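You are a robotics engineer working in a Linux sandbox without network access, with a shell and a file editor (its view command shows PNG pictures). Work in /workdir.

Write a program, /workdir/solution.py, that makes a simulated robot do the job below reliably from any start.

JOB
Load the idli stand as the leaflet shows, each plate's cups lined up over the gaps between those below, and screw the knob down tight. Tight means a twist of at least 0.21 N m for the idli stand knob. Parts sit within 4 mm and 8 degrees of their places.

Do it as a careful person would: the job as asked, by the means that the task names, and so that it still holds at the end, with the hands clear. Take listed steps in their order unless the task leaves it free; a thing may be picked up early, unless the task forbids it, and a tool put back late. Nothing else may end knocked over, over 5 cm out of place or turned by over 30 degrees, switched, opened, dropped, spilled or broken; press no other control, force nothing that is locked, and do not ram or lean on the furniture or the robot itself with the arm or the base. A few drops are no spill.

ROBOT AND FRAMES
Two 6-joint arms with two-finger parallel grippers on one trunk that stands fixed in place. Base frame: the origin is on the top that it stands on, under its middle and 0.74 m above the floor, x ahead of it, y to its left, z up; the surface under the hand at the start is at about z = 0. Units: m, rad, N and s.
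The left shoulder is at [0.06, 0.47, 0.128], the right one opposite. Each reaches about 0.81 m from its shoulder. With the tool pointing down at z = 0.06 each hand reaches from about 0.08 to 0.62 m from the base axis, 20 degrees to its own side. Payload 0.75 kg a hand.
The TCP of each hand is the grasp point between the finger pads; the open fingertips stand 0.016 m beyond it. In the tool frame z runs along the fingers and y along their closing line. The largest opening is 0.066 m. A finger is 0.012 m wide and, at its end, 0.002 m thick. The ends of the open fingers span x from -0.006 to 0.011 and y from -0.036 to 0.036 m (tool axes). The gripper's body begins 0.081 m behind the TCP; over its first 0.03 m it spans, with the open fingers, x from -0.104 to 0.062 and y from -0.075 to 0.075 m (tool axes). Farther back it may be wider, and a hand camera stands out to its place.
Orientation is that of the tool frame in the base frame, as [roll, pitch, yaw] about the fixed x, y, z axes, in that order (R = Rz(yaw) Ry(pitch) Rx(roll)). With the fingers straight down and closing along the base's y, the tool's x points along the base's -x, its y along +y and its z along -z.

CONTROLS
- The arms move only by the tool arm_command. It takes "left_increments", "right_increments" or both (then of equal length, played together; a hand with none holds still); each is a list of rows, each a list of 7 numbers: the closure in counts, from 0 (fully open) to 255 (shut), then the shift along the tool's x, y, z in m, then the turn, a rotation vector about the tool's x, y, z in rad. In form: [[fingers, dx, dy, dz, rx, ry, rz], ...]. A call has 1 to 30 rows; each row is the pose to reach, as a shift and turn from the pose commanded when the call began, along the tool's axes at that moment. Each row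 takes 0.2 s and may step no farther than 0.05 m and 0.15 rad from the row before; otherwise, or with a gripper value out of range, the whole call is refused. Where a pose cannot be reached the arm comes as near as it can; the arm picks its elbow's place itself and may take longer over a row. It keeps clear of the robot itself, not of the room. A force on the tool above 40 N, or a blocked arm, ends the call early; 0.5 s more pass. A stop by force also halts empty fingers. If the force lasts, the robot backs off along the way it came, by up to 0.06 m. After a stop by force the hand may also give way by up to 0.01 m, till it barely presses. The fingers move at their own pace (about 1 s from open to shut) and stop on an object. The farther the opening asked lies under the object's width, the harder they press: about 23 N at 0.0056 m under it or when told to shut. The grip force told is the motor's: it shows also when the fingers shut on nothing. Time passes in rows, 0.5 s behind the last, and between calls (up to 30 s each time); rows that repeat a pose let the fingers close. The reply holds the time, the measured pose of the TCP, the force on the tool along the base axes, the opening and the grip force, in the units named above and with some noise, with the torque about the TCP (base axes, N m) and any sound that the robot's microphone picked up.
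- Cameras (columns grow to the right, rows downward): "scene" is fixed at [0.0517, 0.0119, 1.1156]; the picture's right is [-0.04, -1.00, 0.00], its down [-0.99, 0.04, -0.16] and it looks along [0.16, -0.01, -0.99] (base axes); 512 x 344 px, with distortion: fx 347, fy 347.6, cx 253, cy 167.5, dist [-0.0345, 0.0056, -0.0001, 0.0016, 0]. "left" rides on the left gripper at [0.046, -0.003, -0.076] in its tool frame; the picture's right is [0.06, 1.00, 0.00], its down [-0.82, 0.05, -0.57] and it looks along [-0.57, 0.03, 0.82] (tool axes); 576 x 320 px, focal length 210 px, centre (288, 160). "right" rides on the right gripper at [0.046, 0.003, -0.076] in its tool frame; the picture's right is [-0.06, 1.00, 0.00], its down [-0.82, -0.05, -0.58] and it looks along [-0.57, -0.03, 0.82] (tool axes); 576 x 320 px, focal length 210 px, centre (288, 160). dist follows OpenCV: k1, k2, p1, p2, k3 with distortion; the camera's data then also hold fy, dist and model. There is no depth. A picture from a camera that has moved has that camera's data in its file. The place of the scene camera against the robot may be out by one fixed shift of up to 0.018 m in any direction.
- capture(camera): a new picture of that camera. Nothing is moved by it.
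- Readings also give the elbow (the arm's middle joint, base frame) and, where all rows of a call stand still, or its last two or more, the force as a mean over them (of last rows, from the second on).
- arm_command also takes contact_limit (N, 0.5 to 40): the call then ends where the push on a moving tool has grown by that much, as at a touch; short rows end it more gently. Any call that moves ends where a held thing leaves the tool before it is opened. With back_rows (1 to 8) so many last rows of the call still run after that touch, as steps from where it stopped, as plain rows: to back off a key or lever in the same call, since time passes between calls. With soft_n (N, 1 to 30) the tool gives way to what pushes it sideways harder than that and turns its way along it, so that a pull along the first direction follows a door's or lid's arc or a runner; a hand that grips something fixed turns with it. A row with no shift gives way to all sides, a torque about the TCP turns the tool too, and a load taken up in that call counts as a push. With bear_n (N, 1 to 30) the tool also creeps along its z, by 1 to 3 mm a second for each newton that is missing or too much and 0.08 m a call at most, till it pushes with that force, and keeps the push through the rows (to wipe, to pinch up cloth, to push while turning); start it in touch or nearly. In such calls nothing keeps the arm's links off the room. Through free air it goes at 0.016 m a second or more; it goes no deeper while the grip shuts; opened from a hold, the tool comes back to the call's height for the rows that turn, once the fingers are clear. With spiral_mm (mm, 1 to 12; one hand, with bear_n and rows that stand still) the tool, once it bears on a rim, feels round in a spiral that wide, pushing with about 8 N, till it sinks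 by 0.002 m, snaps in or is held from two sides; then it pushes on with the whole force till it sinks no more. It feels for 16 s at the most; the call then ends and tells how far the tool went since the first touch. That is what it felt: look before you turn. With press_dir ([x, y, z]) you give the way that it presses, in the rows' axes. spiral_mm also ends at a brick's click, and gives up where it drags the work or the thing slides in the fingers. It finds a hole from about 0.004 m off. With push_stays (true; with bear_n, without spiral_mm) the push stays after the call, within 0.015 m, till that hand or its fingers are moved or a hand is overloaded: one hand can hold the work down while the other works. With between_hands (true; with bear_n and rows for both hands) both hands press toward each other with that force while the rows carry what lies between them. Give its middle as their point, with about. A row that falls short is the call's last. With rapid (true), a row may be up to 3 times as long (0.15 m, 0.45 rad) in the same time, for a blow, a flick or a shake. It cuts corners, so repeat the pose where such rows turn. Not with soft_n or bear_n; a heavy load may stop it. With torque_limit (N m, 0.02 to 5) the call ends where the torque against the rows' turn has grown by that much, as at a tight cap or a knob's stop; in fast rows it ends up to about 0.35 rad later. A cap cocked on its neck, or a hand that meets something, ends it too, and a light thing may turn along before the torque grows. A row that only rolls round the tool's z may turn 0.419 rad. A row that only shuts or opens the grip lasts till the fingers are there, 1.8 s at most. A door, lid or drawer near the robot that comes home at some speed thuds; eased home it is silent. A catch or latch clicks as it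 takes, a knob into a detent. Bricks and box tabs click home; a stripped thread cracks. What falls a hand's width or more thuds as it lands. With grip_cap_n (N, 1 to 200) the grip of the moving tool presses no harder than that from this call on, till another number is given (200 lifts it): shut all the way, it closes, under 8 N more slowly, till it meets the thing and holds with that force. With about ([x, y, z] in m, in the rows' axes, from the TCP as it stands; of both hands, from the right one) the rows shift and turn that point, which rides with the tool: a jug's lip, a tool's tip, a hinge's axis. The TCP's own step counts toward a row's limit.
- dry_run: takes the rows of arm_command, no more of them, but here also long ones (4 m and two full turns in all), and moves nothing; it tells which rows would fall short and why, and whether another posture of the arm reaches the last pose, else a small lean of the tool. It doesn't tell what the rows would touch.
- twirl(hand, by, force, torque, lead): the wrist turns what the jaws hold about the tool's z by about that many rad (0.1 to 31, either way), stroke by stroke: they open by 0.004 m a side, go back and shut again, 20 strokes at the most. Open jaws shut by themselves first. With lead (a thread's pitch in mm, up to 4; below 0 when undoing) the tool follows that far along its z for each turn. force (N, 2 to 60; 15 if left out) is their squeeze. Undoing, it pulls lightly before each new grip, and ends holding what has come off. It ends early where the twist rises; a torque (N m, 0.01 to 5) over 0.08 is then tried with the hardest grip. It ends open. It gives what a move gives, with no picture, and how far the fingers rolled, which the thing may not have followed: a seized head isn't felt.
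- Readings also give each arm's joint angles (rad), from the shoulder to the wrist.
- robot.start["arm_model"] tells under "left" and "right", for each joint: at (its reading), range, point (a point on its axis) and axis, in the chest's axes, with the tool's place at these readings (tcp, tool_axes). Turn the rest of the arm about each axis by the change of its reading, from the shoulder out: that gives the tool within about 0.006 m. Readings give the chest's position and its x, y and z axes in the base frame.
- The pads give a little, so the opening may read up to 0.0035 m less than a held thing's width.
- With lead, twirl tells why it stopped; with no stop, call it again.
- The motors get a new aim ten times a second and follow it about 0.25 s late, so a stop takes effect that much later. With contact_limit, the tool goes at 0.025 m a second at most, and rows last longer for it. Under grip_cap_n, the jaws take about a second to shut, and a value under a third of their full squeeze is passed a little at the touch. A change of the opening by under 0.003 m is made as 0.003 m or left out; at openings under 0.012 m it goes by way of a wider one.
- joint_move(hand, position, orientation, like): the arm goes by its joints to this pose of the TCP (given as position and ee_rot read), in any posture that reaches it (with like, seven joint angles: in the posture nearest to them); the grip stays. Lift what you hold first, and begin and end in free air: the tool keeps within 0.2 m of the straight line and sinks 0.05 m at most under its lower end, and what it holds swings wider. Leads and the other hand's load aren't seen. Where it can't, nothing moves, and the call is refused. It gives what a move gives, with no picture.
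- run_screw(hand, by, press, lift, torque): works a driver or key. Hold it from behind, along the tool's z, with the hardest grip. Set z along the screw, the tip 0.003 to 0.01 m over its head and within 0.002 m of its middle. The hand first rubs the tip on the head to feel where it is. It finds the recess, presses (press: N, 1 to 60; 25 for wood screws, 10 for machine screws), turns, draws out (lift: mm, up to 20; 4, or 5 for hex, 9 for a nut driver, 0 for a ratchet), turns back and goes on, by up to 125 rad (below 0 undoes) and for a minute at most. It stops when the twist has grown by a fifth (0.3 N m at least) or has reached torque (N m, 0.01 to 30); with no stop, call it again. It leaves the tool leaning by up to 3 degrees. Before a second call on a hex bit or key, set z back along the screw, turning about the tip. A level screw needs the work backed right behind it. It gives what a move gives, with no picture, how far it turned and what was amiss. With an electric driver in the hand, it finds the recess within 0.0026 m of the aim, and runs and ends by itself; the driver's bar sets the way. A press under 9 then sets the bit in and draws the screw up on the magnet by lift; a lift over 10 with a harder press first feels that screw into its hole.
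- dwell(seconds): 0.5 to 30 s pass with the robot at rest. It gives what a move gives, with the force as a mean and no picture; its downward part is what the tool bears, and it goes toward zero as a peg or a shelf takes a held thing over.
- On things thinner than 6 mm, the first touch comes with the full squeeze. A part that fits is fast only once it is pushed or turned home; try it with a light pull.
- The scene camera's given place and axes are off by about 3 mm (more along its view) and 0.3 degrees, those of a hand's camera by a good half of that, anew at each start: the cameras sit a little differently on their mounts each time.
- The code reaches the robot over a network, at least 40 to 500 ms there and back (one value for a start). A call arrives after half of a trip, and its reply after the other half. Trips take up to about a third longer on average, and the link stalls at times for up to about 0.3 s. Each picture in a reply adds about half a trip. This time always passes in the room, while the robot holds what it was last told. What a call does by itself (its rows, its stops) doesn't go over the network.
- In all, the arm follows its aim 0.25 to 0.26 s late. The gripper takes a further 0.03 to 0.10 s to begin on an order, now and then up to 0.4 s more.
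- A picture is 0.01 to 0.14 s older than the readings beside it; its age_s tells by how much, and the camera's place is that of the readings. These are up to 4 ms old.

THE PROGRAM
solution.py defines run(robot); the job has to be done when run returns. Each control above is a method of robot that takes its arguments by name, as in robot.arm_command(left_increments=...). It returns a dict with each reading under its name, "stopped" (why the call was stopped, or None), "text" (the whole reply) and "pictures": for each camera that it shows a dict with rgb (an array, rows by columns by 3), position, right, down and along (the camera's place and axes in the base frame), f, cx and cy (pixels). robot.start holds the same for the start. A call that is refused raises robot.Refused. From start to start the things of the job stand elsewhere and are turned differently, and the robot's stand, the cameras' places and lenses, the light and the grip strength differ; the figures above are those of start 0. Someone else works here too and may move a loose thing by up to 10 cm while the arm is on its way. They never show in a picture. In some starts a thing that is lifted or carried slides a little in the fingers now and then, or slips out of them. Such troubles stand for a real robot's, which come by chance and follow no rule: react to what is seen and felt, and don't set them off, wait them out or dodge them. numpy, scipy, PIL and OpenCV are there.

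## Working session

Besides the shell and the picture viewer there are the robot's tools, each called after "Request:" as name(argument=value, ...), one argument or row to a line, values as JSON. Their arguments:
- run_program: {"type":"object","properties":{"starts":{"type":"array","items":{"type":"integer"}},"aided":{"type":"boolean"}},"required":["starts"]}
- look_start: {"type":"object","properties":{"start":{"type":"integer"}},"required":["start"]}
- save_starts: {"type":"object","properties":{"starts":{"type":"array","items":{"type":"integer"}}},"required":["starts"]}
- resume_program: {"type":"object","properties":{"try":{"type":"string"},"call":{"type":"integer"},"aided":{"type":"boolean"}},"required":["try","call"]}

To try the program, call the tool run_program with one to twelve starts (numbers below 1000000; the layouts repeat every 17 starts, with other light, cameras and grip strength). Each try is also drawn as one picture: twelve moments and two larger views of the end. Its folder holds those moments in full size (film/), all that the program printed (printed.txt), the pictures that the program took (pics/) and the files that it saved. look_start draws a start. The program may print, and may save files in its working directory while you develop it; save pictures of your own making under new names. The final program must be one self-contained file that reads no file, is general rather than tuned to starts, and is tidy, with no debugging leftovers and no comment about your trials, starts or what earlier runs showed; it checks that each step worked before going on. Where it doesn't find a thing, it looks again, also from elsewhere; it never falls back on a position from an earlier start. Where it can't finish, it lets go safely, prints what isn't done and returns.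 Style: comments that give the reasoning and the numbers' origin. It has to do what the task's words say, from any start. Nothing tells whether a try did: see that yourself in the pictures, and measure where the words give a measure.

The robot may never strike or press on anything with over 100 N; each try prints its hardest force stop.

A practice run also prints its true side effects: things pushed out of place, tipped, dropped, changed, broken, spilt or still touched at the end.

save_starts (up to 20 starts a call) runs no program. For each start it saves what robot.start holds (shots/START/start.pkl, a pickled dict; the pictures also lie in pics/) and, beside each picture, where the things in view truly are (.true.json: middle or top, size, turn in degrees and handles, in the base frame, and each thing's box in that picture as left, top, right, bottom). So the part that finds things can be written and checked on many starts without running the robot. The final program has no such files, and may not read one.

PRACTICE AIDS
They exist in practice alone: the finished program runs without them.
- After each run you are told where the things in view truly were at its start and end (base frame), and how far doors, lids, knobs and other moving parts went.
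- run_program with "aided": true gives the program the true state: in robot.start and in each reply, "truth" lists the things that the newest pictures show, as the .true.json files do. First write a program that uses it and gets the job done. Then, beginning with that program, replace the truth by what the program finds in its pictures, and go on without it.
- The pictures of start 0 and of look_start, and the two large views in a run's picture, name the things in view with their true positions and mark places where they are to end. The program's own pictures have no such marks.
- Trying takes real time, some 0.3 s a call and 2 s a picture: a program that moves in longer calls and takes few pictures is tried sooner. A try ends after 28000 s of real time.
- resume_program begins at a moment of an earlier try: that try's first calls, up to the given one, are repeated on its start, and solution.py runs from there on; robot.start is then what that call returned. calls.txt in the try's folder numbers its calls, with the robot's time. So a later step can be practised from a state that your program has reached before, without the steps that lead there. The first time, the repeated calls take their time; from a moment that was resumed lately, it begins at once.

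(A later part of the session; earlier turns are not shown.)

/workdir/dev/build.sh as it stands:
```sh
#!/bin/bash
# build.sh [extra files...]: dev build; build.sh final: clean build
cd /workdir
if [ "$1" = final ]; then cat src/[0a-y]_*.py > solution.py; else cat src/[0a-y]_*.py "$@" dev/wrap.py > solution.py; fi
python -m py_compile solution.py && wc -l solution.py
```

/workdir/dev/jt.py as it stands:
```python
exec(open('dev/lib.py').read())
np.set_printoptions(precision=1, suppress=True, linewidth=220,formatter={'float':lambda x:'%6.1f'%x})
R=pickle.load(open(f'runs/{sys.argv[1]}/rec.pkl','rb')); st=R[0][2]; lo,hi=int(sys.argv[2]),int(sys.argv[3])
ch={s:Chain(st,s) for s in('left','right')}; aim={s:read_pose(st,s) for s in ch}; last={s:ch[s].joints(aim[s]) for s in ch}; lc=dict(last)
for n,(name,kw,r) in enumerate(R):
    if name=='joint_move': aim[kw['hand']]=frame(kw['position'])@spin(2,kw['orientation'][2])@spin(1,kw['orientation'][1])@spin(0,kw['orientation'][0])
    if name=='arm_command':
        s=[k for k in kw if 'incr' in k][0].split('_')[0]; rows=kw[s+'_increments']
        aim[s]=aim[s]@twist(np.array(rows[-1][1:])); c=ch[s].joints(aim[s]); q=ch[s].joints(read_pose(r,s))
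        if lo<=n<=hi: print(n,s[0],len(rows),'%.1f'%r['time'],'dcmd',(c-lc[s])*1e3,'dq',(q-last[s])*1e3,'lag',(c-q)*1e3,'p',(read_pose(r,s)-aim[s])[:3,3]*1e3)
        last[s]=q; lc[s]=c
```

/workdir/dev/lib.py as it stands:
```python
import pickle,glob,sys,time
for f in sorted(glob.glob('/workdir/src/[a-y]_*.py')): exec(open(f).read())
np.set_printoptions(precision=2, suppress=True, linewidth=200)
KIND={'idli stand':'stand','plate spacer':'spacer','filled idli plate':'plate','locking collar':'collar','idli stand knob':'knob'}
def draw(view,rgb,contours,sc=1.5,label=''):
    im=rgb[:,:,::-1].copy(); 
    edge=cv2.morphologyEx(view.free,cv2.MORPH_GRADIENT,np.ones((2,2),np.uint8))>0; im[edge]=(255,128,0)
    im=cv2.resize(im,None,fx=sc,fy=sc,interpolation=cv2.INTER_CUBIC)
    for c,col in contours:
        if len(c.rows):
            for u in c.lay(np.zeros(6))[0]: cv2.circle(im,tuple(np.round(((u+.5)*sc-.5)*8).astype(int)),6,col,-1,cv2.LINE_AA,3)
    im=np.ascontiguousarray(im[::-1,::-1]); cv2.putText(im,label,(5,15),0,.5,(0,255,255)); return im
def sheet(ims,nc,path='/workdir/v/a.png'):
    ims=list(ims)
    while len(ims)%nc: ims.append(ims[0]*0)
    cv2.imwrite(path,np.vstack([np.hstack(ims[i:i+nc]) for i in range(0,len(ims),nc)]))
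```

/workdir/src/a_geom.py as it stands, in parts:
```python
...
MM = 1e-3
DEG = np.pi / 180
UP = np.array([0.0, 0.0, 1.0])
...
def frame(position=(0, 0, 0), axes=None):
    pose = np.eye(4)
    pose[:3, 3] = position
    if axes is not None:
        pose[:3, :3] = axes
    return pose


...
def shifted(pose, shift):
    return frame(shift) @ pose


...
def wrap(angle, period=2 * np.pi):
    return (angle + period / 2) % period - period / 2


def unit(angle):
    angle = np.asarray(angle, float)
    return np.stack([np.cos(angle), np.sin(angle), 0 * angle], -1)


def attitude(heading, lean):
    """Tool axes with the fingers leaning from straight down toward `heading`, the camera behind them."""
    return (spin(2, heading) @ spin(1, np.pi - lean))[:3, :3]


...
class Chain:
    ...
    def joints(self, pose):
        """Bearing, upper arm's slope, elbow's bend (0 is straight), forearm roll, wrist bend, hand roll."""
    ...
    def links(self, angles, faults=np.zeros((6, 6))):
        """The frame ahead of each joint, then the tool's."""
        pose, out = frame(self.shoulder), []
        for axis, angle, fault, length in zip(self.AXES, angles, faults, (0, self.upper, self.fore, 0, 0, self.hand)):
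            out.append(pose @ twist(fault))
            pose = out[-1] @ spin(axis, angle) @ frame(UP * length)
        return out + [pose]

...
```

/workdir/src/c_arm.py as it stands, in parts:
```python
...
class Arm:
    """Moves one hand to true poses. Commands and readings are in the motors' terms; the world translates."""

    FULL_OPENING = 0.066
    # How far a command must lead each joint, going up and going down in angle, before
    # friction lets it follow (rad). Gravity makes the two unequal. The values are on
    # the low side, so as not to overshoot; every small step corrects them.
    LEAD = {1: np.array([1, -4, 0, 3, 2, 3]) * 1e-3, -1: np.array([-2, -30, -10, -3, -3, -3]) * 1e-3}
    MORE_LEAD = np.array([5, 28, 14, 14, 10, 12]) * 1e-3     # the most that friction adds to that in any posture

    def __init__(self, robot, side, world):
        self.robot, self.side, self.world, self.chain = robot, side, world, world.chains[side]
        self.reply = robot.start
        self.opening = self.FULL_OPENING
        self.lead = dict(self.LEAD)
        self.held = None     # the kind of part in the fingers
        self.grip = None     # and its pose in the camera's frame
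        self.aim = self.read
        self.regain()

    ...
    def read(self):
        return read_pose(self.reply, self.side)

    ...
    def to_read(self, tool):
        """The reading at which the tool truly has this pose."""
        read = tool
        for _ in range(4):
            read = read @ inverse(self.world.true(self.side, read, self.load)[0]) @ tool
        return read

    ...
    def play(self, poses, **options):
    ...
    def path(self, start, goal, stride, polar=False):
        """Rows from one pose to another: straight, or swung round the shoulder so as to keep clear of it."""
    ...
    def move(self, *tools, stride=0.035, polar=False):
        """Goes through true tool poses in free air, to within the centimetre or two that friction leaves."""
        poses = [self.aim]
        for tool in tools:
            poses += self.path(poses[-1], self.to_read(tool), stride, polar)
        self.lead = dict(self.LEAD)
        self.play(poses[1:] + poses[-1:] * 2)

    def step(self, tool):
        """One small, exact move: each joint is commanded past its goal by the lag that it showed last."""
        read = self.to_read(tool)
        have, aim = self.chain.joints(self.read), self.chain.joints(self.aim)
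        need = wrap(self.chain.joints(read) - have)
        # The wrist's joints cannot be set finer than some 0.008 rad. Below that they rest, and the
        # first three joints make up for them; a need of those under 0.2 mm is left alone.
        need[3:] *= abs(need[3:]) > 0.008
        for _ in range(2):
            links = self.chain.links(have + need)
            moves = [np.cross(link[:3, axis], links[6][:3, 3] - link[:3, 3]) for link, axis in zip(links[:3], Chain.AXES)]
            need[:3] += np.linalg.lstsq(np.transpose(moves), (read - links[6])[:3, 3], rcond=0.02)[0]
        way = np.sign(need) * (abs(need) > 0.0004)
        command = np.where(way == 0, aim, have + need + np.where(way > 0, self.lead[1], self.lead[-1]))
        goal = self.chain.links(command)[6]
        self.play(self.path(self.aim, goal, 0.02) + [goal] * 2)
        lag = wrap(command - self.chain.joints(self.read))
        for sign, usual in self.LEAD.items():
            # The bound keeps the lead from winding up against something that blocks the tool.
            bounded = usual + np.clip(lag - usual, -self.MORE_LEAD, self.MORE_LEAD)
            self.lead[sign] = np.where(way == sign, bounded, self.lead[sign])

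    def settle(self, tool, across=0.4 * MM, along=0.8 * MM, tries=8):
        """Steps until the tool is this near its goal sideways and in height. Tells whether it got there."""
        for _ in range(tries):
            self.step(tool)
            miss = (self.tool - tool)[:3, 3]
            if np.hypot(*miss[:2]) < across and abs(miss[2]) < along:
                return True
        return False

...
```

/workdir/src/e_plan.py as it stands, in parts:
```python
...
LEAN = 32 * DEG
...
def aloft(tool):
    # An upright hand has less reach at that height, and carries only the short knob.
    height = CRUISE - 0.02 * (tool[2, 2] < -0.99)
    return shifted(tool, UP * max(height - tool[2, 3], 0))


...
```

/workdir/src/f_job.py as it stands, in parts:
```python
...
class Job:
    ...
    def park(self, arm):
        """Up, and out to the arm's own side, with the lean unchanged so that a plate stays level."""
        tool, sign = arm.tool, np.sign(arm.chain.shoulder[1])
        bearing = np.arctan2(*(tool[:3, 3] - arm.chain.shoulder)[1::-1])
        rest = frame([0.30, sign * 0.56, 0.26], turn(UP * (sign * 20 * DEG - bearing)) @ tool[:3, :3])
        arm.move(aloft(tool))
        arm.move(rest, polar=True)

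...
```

```bash
cd /workdir; python dev/jt.py 010_start16 7 200 | sed 's/  */ /g'
```

```text
7 r 5 14.9 dcmd [ -0.0 -1.8 203.0 -27.7 -194.6 58.1] dq [ 1.5 -1.4 192.4 -29.9 -198.7 51.2] lag [ 1.5 -5.3 1.2 -4.7 -7.9 4.3] p [ -0.1 -0.9 -3.3]
8 r 20 19.5 dcmd [ 0.0 0.0 0.0 0.0 0.0 0.0] dq [ -0.0 0.2 4.7 0.4 -3.0 -0.9] lag [ 1.5 -5.5 -3.5 -5.1 -4.9 5.1] p [ -0.4 -1.2 -5.0]
9 r 3 20.7 dcmd [ 0.0 -30.0 -0.0 -0.0 0.0 0.0] dq [ 0.3 0.6 -1.3 -1.5 2.6 2.6] lag [ 1.2 -36.1 -2.2 -3.5 -7.5 2.5] p [ 0.7 0.8 -21.2]
10 r 3 21.9 dcmd [ 0.0 30.0 0.0 -0.0 0.0 0.0] dq [ 0.8 -0.2 0.7 -5.1 -3.8 4.5] lag [ 0.5 -5.9 -2.9 1.6 -3.6 -2.0] p [ 0.2 -1.0 -4.6]
11 r 3 23.0 dcmd [ 0.0 -30.0 0.0 -0.0 -0.0 0.0] dq [ 0.9 -0.1 0.4 1.2 1.4 1.0] lag [ -0.4 -35.9 -3.3 0.4 -5.1 -3.1] p [ 0.5 1.2 -21.1]
12 r 3 24.2 dcmd [ 0.0 30.0 -0.0 0.0 0.0 -0.0] dq [ 0.5 -0.5 4.5 -3.4 -7.1 3.3] lag [ -1.0 -5.3 -7.8 3.8 2.1 -6.3] p [ -0.3 -0.7 -5.6]
13 r 3 25.4 dcmd [ 0.0 -30.0 0.0 0.0 -0.0 0.0] dq [ 0.1 0.2 -0.7 1.5 4.5 -0.9] lag [ -1.1 -35.6 -7.1 2.4 -2.4 -5.5] p [ 0.3 1.0 -22.1]
14 r 3 26.6 dcmd [ 0.0 30.0 -0.0 -0.0 -0.0 0.0] dq [ -0.7 2.3 -1.5 3.0 -0.0 -1.3] lag [ -0.3 -7.9 -5.6 -0.6 -2.3 -4.2] p [ -0.6 -0.8 -6.7]
15 r 3 27.7 dcmd [ 0.0 -30.0 0.0 -0.0 0.0 0.0] dq [ 0.9 0.2 -4.3 4.8 5.4 -10.6] lag [ -1.2 -38.1 -1.3 -5.4 -7.8 6.3] p [ -0.6 1.8 -22.0]
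16 r 3 28.9 dcmd [ -0.0 30.0 0.0 0.0 -0.0 0.0] dq [ -0.5 -0.5 0.8 -1.0 -2.1 0.2] lag [ -0.7 -7.6 -2.1 -4.4 -5.6 6.2] p [ -1.2 -0.4 -5.6]
17 r 3 30.1 dcmd [ 0.0 0.0 4.0 -0.0 -0.0 -0.0] dq [ 0.7 0.3 1.2 -3.8 -0.9 2.2] lag [ -1.4 -7.9 0.7 -0.6 -4.7 4.0] p [ -0.7 0.2 -4.4]
18 r 3 31.3 dcmd [ 0.0 -0.0 4.0 0.0 -0.0 0.0] dq [ -0.1 0.4 7.4 -0.4 -2.3 0.1] lag [ -1.2 -8.3 -2.6 -0.3 -2.5 3.9] p [ -0.7 -0.1 -5.7]
19 r 3 32.4 dcmd [ -0.0 0.0 4.0 0.0 0.0 -0.0] dq [ 0.0 -0.6 2.9 4.5 -1.1 -0.3] lag [ -1.3 -7.7 -1.6 -4.7 -1.4 4.2] p [ -1.3 0.6 -5.1]
20 r 3 33.6 dcmd [ 0.0 0.0 4.0 -0.0 0.0 0.0] dq [ -1.3 -0.4 4.2 2.4 -0.6 -1.6] lag [ 0.0 -7.3 -1.8 -7.2 -0.8 5.8] p [ -1.0 0.4 -5.0]
21 r 3 34.8 dcmd [ 0.0 -0.0 4.0 0.0 0.0 -0.0] dq [ 0.7 0.5 6.0 -3.9 -1.5 0.7] lag [ -0.7 -7.8 -3.8 -3.3 0.7 5.1] p [ -0.9 0.2 -5.7]
22 r 3 36.0 dcmd [ 0.0 0.0 4.0 -0.0 -0.0 0.0] dq [ -0.6 0.4 7.8 -1.9 -3.1 2.3] lag [ -0.1 -8.2 -7.6 -1.4 3.8 2.8] p [ -0.5 -0.2 -7.1]
23 r 3 37.2 dcmd [ -0.0 0.0 4.0 0.0 0.0 0.0] dq [ -0.7 0.3 2.2 7.1 -0.3 -4.1] lag [ 0.6 -8.5 -5.8 -8.5 4.1 6.9] p [ -1.1 0.4 -6.8]
24 r 3 38.3 dcmd [ 0.0 -0.0 4.0 0.0 -0.0 0.0] dq [ -0.1 -0.2 1.0 -0.1 -0.8 0.1] lag [ 0.7 -8.3 -2.8 -8.4 4.9 6.8] p [ -0.7 1.1 -5.5]
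25 r 3 39.5 dcmd [ 0.0 0.0 4.0 -0.0 0.0 0.0] dq [ 2.5 0.2 -0.3 -12.3 3.8 13.4] lag [ -1.8 -8.6 1.5 3.9 1.1 -6.6] p [ 0.1 1.2 -3.7]
26 r 3 40.7 dcmd [ 0.0 -0.0 -4.0 -0.0 -0.0 0.0] dq [ 0.4 0.1 0.8 5.4 3.4 -0.9] lag [ -2.2 -8.7 -3.3 -1.5 -2.3 -5.8] p [ -1.4 0.1 -6.2]
27 r 3 41.9 dcmd [ 0.0 0.0 -4.0 -0.0 0.0 0.0] dq [ -0.2 1.3 -1.5 1.0 4.4 -1.8] lag [ -2.0 -10.0 -5.7 -2.5 -6.7 -4.0] p [ -1.9 -1.1 -8.2]
28 r 3 43.1 dcmd [ 0.0 -0.0 -4.0 -0.0 -0.0 0.0] dq [ -0.1 -0.6 -0.1 -5.8 0.1 1.3] lag [ -1.9 -9.4 -9.6 3.3 -6.8 -5.3] p [ -1.3 -2.2 -9.2]
29 r 3 44.3 dcmd [ -0.0 0.0 -4.0 0.0 0.0 -0.0] dq [ -0.3 0.4 -1.4 4.6 -0.1 -0.4] lag [ -1.6 -9.9 -12.2 -1.3 -6.7 -4.9] p [ -2.1 -2.5 -10.6]
30 r 3 45.5 dcmd [ 0.0 -0.0 -4.0 0.0 0.0 0.0] dq [ -0.6 0.8 -1.9 -0.6 -4.5 -7.3] lag [ -0.9 -10.7 -14.3 -0.7 -2.2 2.5] p [ -1.6 -2.2 -11.5]
31 r 3 46.7 dcmd [ 0.0 0.0 -4.0 0.0 -0.0 -0.0] dq [ 0.6 0.7 -10.2 -0.8 1.2 1.7] lag [ -1.6 -11.4 -8.1 0.1 -3.3 0.8] p [ -1.3 -1.0 -9.6]
32 r 3 47.8 dcmd [ 0.0 -0.0 -4.0 -0.0 -0.0 0.0] dq [ -1.2 -0.4 0.2 4.3 -1.9 -0.9] lag [ -0.3 -11.0 -12.4 -4.2 -1.5 1.7] p [ -1.6 -1.6 -11.0]
33 r 3 49.0 dcmd [ 0.0 0.0 -4.0 -0.0 0.0 0.0] dq [ -0.5 1.0 -2.1 -0.1 1.2 -1.5] lag [ 0.2 -11.9 -14.3 -4.1 -2.7 3.2] p [ -1.6 -2.2 -12.4]
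34 r 3 50.2 dcmd [ 0.0 -0.0 -4.0 0.0 0.0 0.0] dq [ -0.3 0.6 -8.6 -0.0 0.3 -1.0] lag [ 0.5 -12.5 -9.7 -4.1 -3.0 4.3] p [ -1.0 -1.4 -11.0]
35 r 3 51.4 dcmd [ 0.0 0.0 -4.0 -0.0 -0.0 0.0] dq [ 0.2 -0.2 -6.4 -0.3 3.6 1.5] lag [ 0.2 -12.3 -7.3 -3.8 -6.6 2.8] p [ -1.0 -1.5 -10.3]
36 r 3 52.6 dcmd [ 0.0 0.0 -4.0 -0.0 -0.0 0.0] dq [ -0.2 -0.6 2.4 -3.3 -7.2 1.2] lag [ 0.4 -11.7 -13.7 -0.5 0.5 1.5] p [ -0.7 -1.7 -11.7]
37 r 3 53.8 dcmd [ 0.0 0.0 -4.0 0.0 0.0 -0.0] dq [ 0.2 0.5 -1.8 0.1 1.3 -0.2] lag [ 0.2 -12.2 -15.9 -0.7 -0.7 1.7] p [ -1.0 -2.2 -13.0]
38 r 3 55.1 dcmd [ 0.0 0.0 0.0 -0.0 4.0 -0.0] dq [ 0.1 0.1 -1.9 0.3 1.7 -0.4] lag [ 0.1 -12.3 -14.0 -0.9 1.6 2.2] p [ -0.8 -1.4 -12.1]
39 r 3 56.3 dcmd [ 0.0 -0.0 0.0 0.0 4.0 0.0] dq [ 0.0 -0.5 0.4 0.1 2.4 1.6] lag [ 0.1 -11.8 -14.4 -1.1 3.2 0.5] p [ -0.8 -1.3 -11.8]
40 r 3 57.5 dcmd [ 0.0 0.0 0.0 -0.0 4.0 0.0] dq [ 0.1 0.3 -0.8 0.0 0.5 -0.0] lag [ 0.0 -12.1 -13.7 -1.1 6.7 0.6] p [ -0.6 -0.5 -11.3]
41 r 3 58.7 dcmd [ 0.0 0.0 0.0 0.0 4.0 0.0] dq [ 0.0 0.0 0.0 0.0 0.0 0.0] lag [ 0.0 -12.1 -13.7 -1.1 10.7 0.6] p [ -0.4 0.2 -11.0]
42 r 3 59.8 dcmd [ 0.0 0.0 -0.0 -0.0 4.0 -0.0] dq [ 0.3 1.0 -2.9 -2.1 13.5 5.2] lag [ -0.3 -13.1 -10.8 1.1 1.2 -4.6] p [ -0.4 -0.9 -11.1]
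43 r 3 61.0 dcmd [ -0.0 -0.0 0.0 0.0 4.0 -0.0] dq [ 0.5 0.8 -1.5 0.6 2.8 -0.9] lag [ -0.8 -13.9 -9.3 0.5 2.4 -3.7] p [ -0.5 -0.2 -10.9]
44 r 3 62.2 dcmd [ 0.0 0.0 0.0 0.0 4.0 0.0] dq [ -0.9 -1.5 2.3 1.3 5.5 -2.3] lag [ 0.1 -12.4 -11.6 -0.9 1.0 -1.4] p [ -0.6 -1.1 -11.1]
45 r 3 63.4 dcmd [ 0.0 0.0 0.0 -0.0 4.0 0.0] dq [ 0.0 0.0 0.3 -0.1 -0.3 0.1] lag [ 0.1 -12.4 -11.8 -0.8 5.3 -1.5] p [ -0.4 -0.4 -10.8]
46 r 3 64.6 dcmd [ 0.0 0.0 0.0 0.0 4.0 0.0] dq [ 1.1 0.2 -1.2 -2.1 12.6 1.6] lag [ -1.0 -12.6 -10.6 1.3 -3.3 -3.1] p [ -1.0 -1.5 -11.1]
47 r 3 65.8 dcmd [ -0.0 0.0 0.0 0.0 -4.0 -0.0] dq [ -0.4 0.0 0.6 -3.3 -3.6 3.4] lag [ -0.6 -12.6 -11.2 4.6 -3.6 -6.5] p [ -0.3 -2.0 -11.2]
48 r 3 66.9 dcmd [ 0.0 0.0 0.0 -0.0 -4.0 0.0] dq [ 0.2 0.6 -1.5 0.1 1.0 -0.1] lag [ -0.8 -13.2 -9.7 4.5 -8.6 -6.4] p [ -0.5 -2.5 -11.4]
49 r 3 68.1 dcmd [ -0.0 -0.0 0.0 0.0 -4.0 0.0] dq [ -0.1 -0.5 -0.0 2.1 -7.6 -3.8] lag [ -0.7 -12.7 -9.7 2.4 -5.1 -2.6] p [ -0.6 -1.8 -11.0]
50 r 3 69.3 dcmd [ 0.0 0.0 -0.0 -0.0 -4.0 0.0] dq [ 0.0 0.5 -0.8 3.2 -0.1 -0.9] lag [ -0.7 -13.2 -9.0 -0.8 -8.9 -1.7] p [ -1.2 -2.1 -11.4]
51 r 3 70.5 dcmd [ 0.0 0.0 0.0 -0.0 -4.0 -0.0] dq [ -0.3 0.4 -0.3 -0.3 -5.8 -4.2] lag [ -0.4 -13.6 -8.7 -0.4 -7.1 2.5] p [ -0.9 -1.8 -11.4]
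52 r 3 71.6 dcmd [ 0.0 0.0 0.0 0.0 -4.0 0.0] dq [ 0.5 1.3 -3.0 0.2 -9.9 1.8] lag [ -0.9 -15.0 -5.6 -0.6 -1.2 0.7] p [ -0.6 0.0 -10.4]
53 r 3 72.8 dcmd [ 0.0 -0.0 0.0 0.0 -4.0 -0.0] dq [ -0.4 -0.0 -0.0 1.4 1.6 -1.1] lag [ -0.5 -15.0 -5.6 -2.0 -6.9 1.8] p [ -0.9 -1.0 -11.0]
54 r 3 74.0 dcmd [ 0.0 0.0 -0.0 -0.0 -4.0 0.0] dq [ -0.5 -1.0 1.5 -2.2 -4.1 1.0] lag [ -0.1 -14.0 -7.1 0.2 -6.8 0.8] p [ -0.5 -1.5 -11.0]
55 r 3 75.2 dcmd [ 0.0 0.0 0.0 -0.0 -4.0 0.0] dq [ 0.1 0.3 -0.5 -0.0 0.2 0.1] lag [ -0.2 -14.3 -6.7 0.2 -10.9 0.8] p [ -0.7 -2.1 -11.4]
56 r 3 76.4 dcmd [ 0.0 -0.0 0.0 0.0 -4.0 -0.0] dq [ 0.0 0.8 -1.4 0.1 -12.1 4.2] lag [ -0.2 -15.1 -5.3 0.1 -2.8 -3.4] p [ -0.2 -0.4 -10.5]
57 r 3 77.5 dcmd [ 0.0 0.0 0.0 -0.0 -4.0 0.0] dq [ -0.2 -0.4 1.0 1.1 -1.1 -2.4] lag [ 0.0 -14.7 -6.2 -1.0 -5.7 -1.0] p [ -0.5 -1.1 -11.0]
58 r 3 78.7 dcmd [ -0.0 0.0 0.0 0.0 -4.0 -0.0] dq [ 0.7 -0.6 -1.4 -2.9 0.0 3.5] lag [ -0.7 -14.0 -4.9 2.0 -9.8 -4.5] p [ -0.5 -1.6 -10.4]
59 r 3 79.9 dcmd [ 0.0 3.0 0.0 -0.0 -0.0 0.0] dq [ 0.0 0.2 -0.6 1.1 -0.1 1.0] lag [ -0.7 -11.2 -4.3 0.9 -9.7 -5.5] p [ -0.6 -1.6 -8.7]
60 r 3 81.1 dcmd [ 0.0 3.0 -0.0 0.0 0.0 -0.0] dq [ 0.3 0.6 -1.3 5.2 0.5 -8.8] lag [ -1.0 -8.8 -3.0 -4.3 -10.2 3.2] p [ -1.5 -1.2 -7.1]
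61 r 3 82.2 dcmd [ 0.0 3.0 0.0 0.0 -0.0 0.0] dq [ -0.1 0.7 0.7 -1.6 -5.3 1.1] lag [ -0.9 -6.5 -3.7 -2.7 -4.9 2.1] p [ -1.1 -0.7 -5.6]
62 r 3 83.4 dcmd [ 0.0 3.0 0.0 -0.0 0.0 0.0] dq [ -0.3 -0.4 3.0 0.5 -6.4 -0.8] lag [ -0.6 -3.2 -6.6 -3.2 1.6 3.0] p [ -1.1 -0.4 -4.3]
63 r 3 84.6 dcmd [ -0.0 3.0 0.0 0.0 -0.0 -0.0] dq [ 0.3 1.0 4.8 0.6 -4.1 0.3] lag [ -0.8 -1.2 -11.4 -3.8 5.6 2.6] p [ -1.6 -0.6 -4.8]
64 r 3 85.8 dcmd [ 0.0 3.0 0.0 -0.0 -0.0 0.0] dq [ -0.9 5.6 -2.2 1.2 9.7 -3.3] lag [ 0.0 -3.8 -9.2 -5.0 -4.1 5.9] p [ -1.6 -1.8 -6.3]
65 r 3 87.0 dcmd [ -0.0 3.0 -0.0 -0.0 0.0 -0.0] dq [ -0.1 0.6 0.1 -0.1 -0.7 0.1] lag [ 0.1 -1.4 -9.3 -5.0 -3.4 5.8] p [ -1.6 -1.9 -4.9]
66 r 3 88.1 dcmd [ 0.0 3.0 0.0 -0.0 -0.0 0.0] dq [ 0.2 2.3 -0.4 0.8 0.0 0.1] lag [ -0.1 -0.6 -8.9 -5.8 -3.4 5.7] p [ -1.8 -1.8 -4.4]
67 r 3 89.3 dcmd [ 0.0 3.0 0.0 0.0 0.0 0.0] dq [ -0.2 3.4 2.2 -2.4 -3.6 0.7] lag [ 0.1 -1.0 -11.1 -3.4 0.2 5.0] p [ -1.4 -1.8 -5.1]
68 r 3 90.5 dcmd [ 0.0 0.8 5.5 -1.2 -6.1 2.1] dq [ 0.9 1.3 1.8 -2.3 -4.4 2.7] lag [ -0.8 -1.5 -7.3 -2.3 -1.4 4.3] p [ -1.4 -1.2 -4.0]
69 r 3 91.7 dcmd [ 0.0 0.8 5.5 -1.2 -6.1 2.1] dq [ -0.7 0.7 2.3 0.2 -4.4 -0.0] lag [ -0.1 -1.4 -4.2 -3.7 -3.0 6.4] p [ -1.1 -1.0 -2.9]
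70 r 3 92.8 dcmd [ 0.0 0.9 5.4 -1.2 -6.0 2.1] dq [ -0.1 2.8 1.4 -0.7 -4.1 1.2] lag [ 0.0 -3.3 -0.3 -4.2 -4.9 7.3] p [ -0.8 -0.5 -2.6]
71 r 3 94.0 dcmd [ 0.0 0.9 5.3 -1.2 -6.0 2.1] dq [ -0.1 -0.5 12.5 -1.0 -9.9 3.2] lag [ 0.1 -1.9 -7.5 -4.4 -1.0 6.2] p [ -1.3 -1.3 -4.3]
72 r 3 95.2 dcmd [ 0.0 1.0 5.3 -1.2 -6.0 2.1] dq [ 0.4 0.7 4.3 -3.1 -7.3 3.3] lag [ -0.3 -1.7 -6.5 -2.5 0.3 5.0] p [ -1.1 -0.9 -3.6]
73 r 3 96.4 dcmd [ 0.0 1.0 5.2 -1.3 -6.0 2.1] dq [ -0.4 0.7 4.6 -0.7 -3.0 3.0] lag [ 0.0 -1.4 -5.9 -3.1 -2.7 4.1] p [ -1.1 -1.4 -3.5]
74 r 3 97.5 dcmd [ 0.0 1.0 5.2 -1.3 -6.0 2.1] dq [ 0.1 2.4 0.1 -0.5 -1.2 1.8] lag [ -0.1 -2.7 -0.8 -3.9 -7.5 4.5] p [ -1.0 -1.1 -2.7]
75 r 3 98.7 dcmd [ 0.0 1.1 5.1 -1.3 -5.9 2.1] dq [ 0.3 2.9 2.7 -2.0 -7.3 1.8] lag [ -0.4 -4.5 1.6 -3.1 -6.1 4.8] p [ -0.7 -0.3 -2.6]
76 r 3 99.9 dcmd [ 0.0 -1.1 -5.1 1.3 5.9 -2.1] dq [ -0.7 0.8 -1.0 2.8 1.1 -2.3] lag [ 0.3 -6.5 -2.6 -4.6 -1.3 5.0] p [ -0.7 -0.3 -4.9]
77 r 3 101.1 dcmd [ 0.0 1.1 5.1 -1.3 -5.9 2.1] dq [ 0.2 0.1 1.2 -0.4 -1.2 0.7] lag [ 0.1 -5.5 1.3 -5.5 -6.0 6.5] p [ -0.8 -0.3 -3.3]
78 r 3 102.2 dcmd [ 0.0 -1.1 -5.1 1.3 5.9 -2.1] dq [ -0.1 -0.1 1.5 -0.2 -1.4 -1.4] lag [ 0.2 -6.4 -5.3 -4.1 1.3 5.7] p [ -0.8 -0.4 -5.7]
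79 r 3 103.4 dcmd [ 0.0 1.1 5.1 -1.3 -5.9 2.1] dq [ 0.2 1.5 2.0 -1.0 0.2 1.5] lag [ 0.1 -6.9 -2.2 -4.3 -4.8 6.3] p [ -0.9 -0.8 -5.3]
80 r 3 104.6 dcmd [ 0.0 -1.1 -5.1 1.3 5.9 -2.1] dq [ 0.2 0.0 1.0 -0.3 -0.9 0.6] lag [ -0.1 -8.0 -8.3 -2.7 2.0 3.6] p [ -1.0 -0.8 -7.6]
81 r 3 105.8 dcmd [ 0.0 1.1 5.1 -1.3 -5.9 2.1] dq [ -0.3 -0.0 0.8 0.0 -0.8 -0.1] lag [ 0.2 -6.9 -3.9 -4.0 -3.2 5.8] p [ -0.9 -0.9 -5.8]
82 r 3 107.0 dcmd [ 0.0 -1.1 -5.1 1.3 5.9 -2.1] dq [ 0.7 -0.2 1.0 -1.6 -0.1 1.8] lag [ -0.5 -7.8 -10.0 -1.1 2.8 1.9] p [ -1.1 -1.0 -8.0]
83 r 3 108.1 dcmd [ 0.0 1.1 5.1 -1.3 -5.9 2.1] dq [ -0.1 -0.2 1.0 -0.1 -0.8 0.2] lag [ -0.4 -6.5 -5.9 -2.3 -2.4 3.9] p [ -1.1 -1.1 -6.2]
```

```bash
cd /workdir; python - <<'E'
p='src/c_arm.py'; s=open(p).read()
s=s.replace('''    LEAD = {1: np.array([1, -4, 0, 3, 2, 3]) * 1e-3, -1: np.array([-2, -30, -10, -3, -3, -3]) * 1e-3}
''','''    LEAD = {1: np.array([1, -3, -1, 3, 2, 3]) * 1e-3, -1: np.array([-1.5, -34, -12, -4, -7, -4]) * 1e-3}
    SLACK = np.array([0.8, 2.5, 4, 6, 6, 6]) * 1e-3          # a joint is not reversed for less: it jitters as much
''')
s=s.replace("        self.lead = dict(self.LEAD)\n        self.held","        self.lead, self.way = dict(self.LEAD), np.ones(6)\n        self.held")
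a=s.index('    def step('); b=s.index('    def settle(')
s=s[:a]+'''    def step(self, tool):
        """One small, exact move: each joint is commanded past its goal by the lag that friction gives it."""
        want = self.chain.joints(self.to_read(tool))
        need = wrap(want - self.chain.joints(self.read))
        self.way = np.where(need * self.way < -self.SLACK, -self.way, self.way)
        goal = self.chain.links(want + np.where(self.way > 0, self.lead[1], self.lead[-1]))[6]
        self.play(self.path(self.aim, goal, 0.02) + [goal] * 2)
        left = wrap(want - self.chain.joints(self.read))
        for sign, usual in self.LEAD.items():
            # Half of what is left over is learnt, the rest being jitter. The bound keeps the lead
            # from winding up against something that blocks the tool.
            lead = self.lead[sign] + 0.5 * left * (self.way == sign) * (need * sign > 0)
            self.lead[sign] = usual + np.clip(lead - usual, -self.MORE_LEAD, self.MORE_LEAD)

'''+s[b:]
open(p,'w').write(s)
E
cat > dev/x1.py <<'E'

def run(robot):
    job=Job(robot); a=job.arms[1]; job.park(job.arms[0])
    for p,h in (([0.33,0.0,0.2],40),([0.33,-0.1,0.1],20),([0.25,-0.35,0.07],65),([0.42,-0.1,0.07],60),([0.30,-0.07,0.2],80),([0.35,0.0,0.2],60)):
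        tool=frame(p,attitude(h*DEG,LEAN))
        a.move(aloft(a.tool)); a.move(shifted(aloft(tool),-0.08*unit(h*DEG)),polar=True); a.move(aloft(tool),shifted(tool,UP*0.03))
        for z in (18,10,6,4,4,1,-2,-5,-8,-12,-20,-30): a.step(shifted(tool,UP*z*MM))
E
dev/build.sh dev/x1.py
```

```text
1060 solution.py
```

Request:
run_program(
  starts=[16],
  aided=true,
)

```text
start 16: the program ran to its end; ended at 140 s after 94 calls; force stops 0; side effects: none; picture: runs/011_start16/film.png
truly, at the start (base frame, m): idli stand middle [0.322, -0.003, 0.081], turned -99.0 degrees; plate spacer middle [0.242, 0.121, 0.009], turned 31.0 degrees; filled idli plate middle [0.4, 0.189, 0.014], turned -87.0 degrees; plate spacer middle [0.2, 0.18, 0.009], turned 110.0 degrees; filled idli plate middle [0.382, -0.206, 0.014], turned -106.0 degrees; plate spacer middle [0.445, -0.053, 0.009], turned 11.0 degrees; filled idli plate middle [0.22, 0.333, 0.014], turned -67.0 degrees; plate spacer middle [0.183, 0.092, 0.009], turned -110.0 degrees; filled idli plate middle [0.173, -0.296, 0.014], turned -98.0 degrees; locking collar middle [0.154, -0.057, 0.005], turned 0.0 degrees; idli stand knob middle [0.205, -0.143, 0.013], turned -94.0 degrees; idli stand leaflet middle [0.609, -0.01, 0.133], turned -90.0 degrees
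truly, at the end (base frame, m): idli stand middle [0.322, -0.003, 0.081], turned -99.0 degrees; plate spacer middle [0.242, 0.121, 0.009], turned 31.0 degrees; filled idli plate middle [0.4, 0.189, 0.014], turned -87.0 degrees; plate spacer middle [0.2, 0.18, 0.009], turned 110.0 degrees; filled idli plate middle [0.382, -0.206, 0.014], turned -106.0 degrees; plate spacer middle [0.445, -0.053, 0.009], turned 11.0 degrees; filled idli plate middle [0.22, 0.333, 0.014], turned -67.0 degrees; plate spacer middle [0.183, 0.092, 0.009], turned -110.0 degrees; filled idli plate middle [0.173, -0.296, 0.014], turned -98.0 degrees; locking collar middle [0.154, -0.057, 0.005], turned 0.0 degrees; idli stand knob middle [0.205, -0.143, 0.013], turned -94.0 degrees; idli stand leaflet middle [0.609, -0.01, 0.133], turned -90.0 degrees; pan support middle [0.125, 0.8, 0.032], turned -86.0 degrees
calls 94 t 140.3
```

```bash
cd /workdir; cut -c1-78 runs/011_start16/trace.txt | sed 's/  */ /g'
```

```text
[3 3] move l [323. 146.1 264.7] miss [-0. 0.4 -1.7] q [-0.89 0.42 0.96 
[4 9] move l [300. 560. 260.] miss [ 3. 0.4 -5.8] q [ 0.36 -0.11 1.61 0. 
[5 10] move r [ 363.9 -207.7 215.1] miss [-0.3 -0.3 -2.2] q [ 0.71 0.35 1.
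[6 13] move r [268.72 -51.42 225. ] miss [ 0.68 1.72 -17.6 ] q [ 1.22 0.
[7 15] move r [330. 0. 230.] miss [-1.7 -0.9 -7. ] q [ 1.13 0.49 1.09 -0.
[8 16] step r z 218.0 miss [ 0.1 0.7 -2.1] [0.08 0.18 0.02] F [1.7 4.4 7.2]
[9 18] step r z 210.0 miss [ 0.3 0.5 -0.2] [0.04 0.07 0.02] F [1.2 3.3 6.4]
[10 19] step r z 206.0 miss [ 0.3 0.4 -0.7] [0. 0.12 0.07] F [0.7 3.1 6. 
[11 20] step r z 204.0 miss [ 0.6 -0.4 -0.8] [ 0. 0.12 -0.1 ] F [1.9 2.7 
[12 21] step r z 204.0 miss [ 0.5 -0.5 -1.3] [ 0. 0.12 -0.1 ] F [0.3 1.5 
[13 22] step r z 201.0 miss [-0.4 -0.1 -0.1] [-0.11 0.02 -0.14] F [ 0.1 -0.
[14 24] step r z 198.0 miss [-0.1 0.3 -0.1] [-0.03 0.01 0.01] F [-0.6 0.
[15 25] step r z 195.0 miss [-0. 0.3 1. ] [0. 0.04 0.1 ] F [-0.2 3.1 
[16 26] step r z 192.0 miss [0.3 0.1 0.3] [0. 0.04 0.1 ] F [0.8 2.7 7.1] w
[17 27] step r z 188.0 miss [-0.3 -0.4 -0.4] [-0.08 0.05 -0.22] F [2.3 3.2 
[18 28] step r z 180.0 miss [ 0. -0.2 0.5] [ 0.03 -0.01 0.1 ] F [-0.1 2.
[19 30] step r z 170.0 miss [ 0.2 -0.9 -0.1] [-0.08 -0.03 -0.02] F [0.8 2.8 
[20 31] move r [330.2 -0.9 225. ] miss [ -1. -0.1 -16.8] q [ 1.13 0.51 1
[21 34] move r [ 254.82 -127.36 225. ] miss [ 1.98 4.06 -12.9 ] q [ 1.27
[22 36] move r [ 330. -100. 130.] miss [ 1.7 -2. -1.3] q [ 1.09 0.33 1.64
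[23 38] step r z 118.0 miss [ 1.8 -0.9 0.4] [0.42 0.06 0.06] F [1.1 1.1 6.8
[24 39] step r z 110.0 miss [0.2 0.5 1. ] [ 0.23 -0.13 -0.2 ] F [0.5 1.7 6.8
[25 40] step r z 106.0 miss [ 1.2 -0.3 -0.3] [ 0.01 -0.09 -0.1 ] F [-0.3 -0.
[26 41] step r z 104.0 miss [-0.4 0.9 -0. ] [ 0.08 -0. -0.27] F [ 0.1 -0.
[27 42] step r z 104.0 miss [-0.6 -0.1 -0.8] [-0.25 -0.12 -0.08] F [1. 3.3 
[28 43] step r z 101.0 miss [ 0.2 -0.5 0.8] [-0.23 -0.17 0.2 ] F [-0.2 2.
[29 45] step r z 98.0 miss [0.7 0.2 0.3] [ 0.04 -0.02 0.33] F [-0.3 1.8 6
[30 46] step r z 95.0 miss [ 0.3 -0.2 0.2] [-0.01 -0.03 -0.04] F [0.9 1.2 7
[31 47] step r z 92.0 miss [-0.5 0.4 -0.6] [-0.1 0.05 -0.02] F [-0.4 -0.9
[32 48] step r z 88.0 miss [-0.7 0.4 0.5] [0.06 0.05 0.25] F [-0.3 2.9 7
[33 49] step r z 80.0 miss [0.2 0.1 0.7] [0.01 0.03 0.21] F [-0.4 3.1 6.5]
[34 51] step r z 70.0 miss [ 0.7 -0.1 0.8] [ 0.02 0.04 -0.01] F [0.7 2. 7
[35 53] move r [ 330.7 -100.1 225. ] miss [ -0.6 -0.1 -22.6] q [ 1.1 0.29
[36 59] move r [ 216.19 -422.5 225. ] miss [ 1.31 -1.5 -2.5 ] q [-0.41 -0
[37 62] move r [ 250. -350. 100.] miss [ 0.6 -0.4 0. ] q [ 0.17 -0.39 2.45
[38 63] step r z 88.0 miss [1.4 0.2 1.8] [-0.07 -0.64 0.08] F [-0.5 -3.7 7
[39 64] step r z 80.0 miss [ 0.5 -0.1 0.4] [-0.07 -0.64 0.08] F [-2.1 -1.4
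[40 65] step r z 76.0 miss [1.2 0.3 0.4] [-0.19 -0.21 -0.28] F [-1. -3.2 8
[41 66] step r z 74.0 miss [ 0.7 0.4 -0. ] [ 0.21 -0.01 -0.06] F [-0.7 -0.3
[42 68] step r z 74.0 miss [ 0.5 -0.7 1.5] [-0.05 -0.59 0.06] F [12.2 1.2
[43 69] step r z 71.0 miss [-0.3 0.2 0.3] [-0.06 -0.06 0.53] F [0.3 0.7 6
[44 70] step r z 68.0 miss [-0.6 0.3 0.6] [ 0.01 -0.04 0.39] F [-1.7 -0.8
[45 71] step r z 65.0 miss [-0.7 -0.3 -0.3] [-0.05 -0.17 0.01] F [-0.6 -3. 
[46 72] step r z 62.0 miss [-0.2 -0.1 0.4] [-0.1 -0.15 0.18] F [-0.5 -0.4
[47 74] step r z 58.0 miss [-0.3 0.9 0.7] [ 0.05 -0.11 0.07] F [-0.6 -3.1
[48 75] step r z 50.0 miss [ 0.1 -0.5 0.1] [-0. 0.19 -0.17] F [ 0.3 -0.1
[49 76] step r z 40.0 miss [ 0.2 0.1 -0.2] [ 0.06 0.06 -0.06] F [ 0.2 -3.8
[50 79] move r [ 250.2 -349.9 225. ] miss [ 0.4 0.1 -9.1] q [ 0.17 -0.5 2
[51 82] move r [ 380. -169.28 225. ] miss [-2.3 -3.72 -6.9 ] q [ 0.66 0
[52 85] move r [ 420. -100. 100.] miss [-0.9 -2.8 -1. ] q [ 0.73 0.48 1.53
[53 86] step r z 88.0 miss [ 0.2 -0.8 1.5] [ 0.13 -0.05 -0.08] F [1.2 1.4 6
[54 87] step r z 80.0 miss [-0.1 0.4 1. ] [ 0.08 -0.03 0.04] F [1.4 0.9 7
[55 88] step r z 76.0 miss [ 0.2 0.6 -0.1] [0.11 0.02 0.07] F [2.2 2.2 6.9]
[56 90] step r z 74.0 miss [ 0.1 0.7 -0.2] [0.11 0.02 0.07] F [2. 1.1 6.2]
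[57 91] step r z 74.0 miss [-1.1 -0.1 -2.3] [-0.04 0.11 0.01] F [2.2 0.8 4
[58 92] step r z 71.0 miss [-0.8 0.2 -1. ] [-0.14 0.17 0.24] F [-2.6 -1.6
[59 93] step r z 68.0 miss [2. 0.4 1.3] [ 0.14 -0.5 -0.15] F [ 0.7 -0.6 5
[60 94] step r z 65.0 miss [0.4 0.6 1.8] [ 0.31 -0.2 -0.05] F [0.5 2.2 6.5]
[61 96] step r z 62.0 miss [-0.2 0.2 0.3] [ 0.06 0.05 -0.04] F [-2.4 -1.1
[62 97] step r z 58.0 miss [-0.6 0.1 -0.5] [-0.09 0.25 0.19] F [0.1 0.6 5
[63 98] step r z 50.0 miss [ 0.6 -1.4 0.3] [-0.36 0.01 -0.03] F [1.9 0.8 6
[64 99] step r z 40.0 miss [ 0.8 -0.7 -0.4] [-0.06 -0.17 -0.03] F [2. 1.2 6
[65 102] move r [ 420.8 -100.7 225. ] miss [ 0.4 1.9 -27.2] q [ 0.74 0.4
[66 104] move r [ 286.11 -148.78 225. ] miss [ 1.79 1.98 -13.2 ] q [ 0.8
[67 106] move r [300. -70. 230.] miss [-1.3 -2.5 -6. ] q [ 0.93 0.23 1.44 
[68 108] step r z 218.0 miss [-0.1 -0.4 1.7] [ 0.05 -0.19 -0.03] F [2.1 0.4
[69 109] step r z 210.0 miss [ 0.2 -0.8 1.3] [ 0.03 -0.33 -0.01] F [0.9 0.6
[70 110] step r z 206.0 miss [-0.5 0.9 -0.4] [0.11 0.16 0.01] F [-0.7 0. 
[71 111] step r z 204.0 miss [-0.4 -0.1 -1. ] [0.08 0.26 0.19] F [1. 2.2 6.
[72 112] step r z 204.0 miss [ 0.7 -0.2 -1.8] [-0.08 0.04 -0.08] F [ 1. -1
[73 113] step r z 201.0 miss [ 0.9 -0.6 -1.5] [-0.04 -0.07 -0.2 ] F [1.8 0.8
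[74 114] step r z 198.0 miss [ 0.5 -0.3 -0.9] [-0.12 -0.16 -0.2 ] F [-3.4 -5
[75 116] step r z 195.0 miss [0.3 0.3 1. ] [-0.2 0.01 -0.23] F [-0.2 -2.5 
[76 117] step r z 192.0 miss [-0.1 1.4 1.5] [0.1 0.06 0.24] F [-1.2 -0.2 
[77 118] step r z 188.0 miss [-0.5 0.7 -0.1] [0. 0.18 0.3 ] F [1.5 2.1 7.
[78 119] step r z 180.0 miss [-1. -0.4 0.8] [0.08 0.26 0.13] F [0.9 1.6 7.
[79 120] step r z 170.0 miss [-0.1 -0.6 0.4] [ 0.18 -0.11 0.14] F [0.9 1.6
[80 122] move r [299.9 -70.6 225. ] miss [ 0.1 0.3 -21.8] q [ 0.93 0.27 
[81 124] move r [310. -69.28 225. ] miss [ 1.1 -0.02 -20.1 ] q [ 1. 
[82 126] move r [350. 0. 230.] miss [ 0.2 -1.8 -6.6] q [ 1.01 0.5 1.07 
[83 127] step r z 218.0 miss [ 0.4 0.7 -0.6] [ 0.06 0.05 -0.04] F [11.2 15
[84 128] step r z 210.0 miss [-0.9 0.7 -0.1] [0.11 0.14 0.02] F [11.3 16. 
[85 129] step r z 206.0 miss [-0.7 0.4 1. ] [ 0.11 0.02 -0.04] F [ 9.8 16
[86 131] step r z 204.0 miss [-0.7 0.3 0.6] [ 0.11 0.02 -0.04] F [ 8.8 14
[87 132] step r z 204.0 miss [-0.2 -0.1 0.7] [ 0.06 -0.06 0.01] F [ 8.2 13
[88 133] step r z 201.0 miss [ 0.5 0.1 -1.4] [ 0.13 -0.17 0.09] F [1.2 0.9
[89 134] step r z 198.0 miss [ 0.3 -0.1 -0.1] [ 0.04 -0.11 0.09] F [2. 2.9
[90 136] step r z 195.0 miss [0.8 0.1 0.2] [ 0.13 -0.17 0.09] F [1.3 2.2 6.
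[91 137] step r z 192.0 miss [ 0.5 0.2 -0.4] [-0.21 0.03 0.03] F [-4.5 -7
[92 138] step r z 188.0 miss [0.7 0. 0.3] [-0.36 -0.22 0.37] F [1. 3.2 6.
[93 139] step r z 180.0 miss [ 0.4 -0.1 -0.1] [ 0.06 -0.06 0.01] F [1.3 2.9
[94 140] step r z 170.0 miss [1. 0.4 0.5] [ 0.16 -0.13 -0.11] F [1.4 1.4 5.
[94 140] END real 44 cpu 1
```

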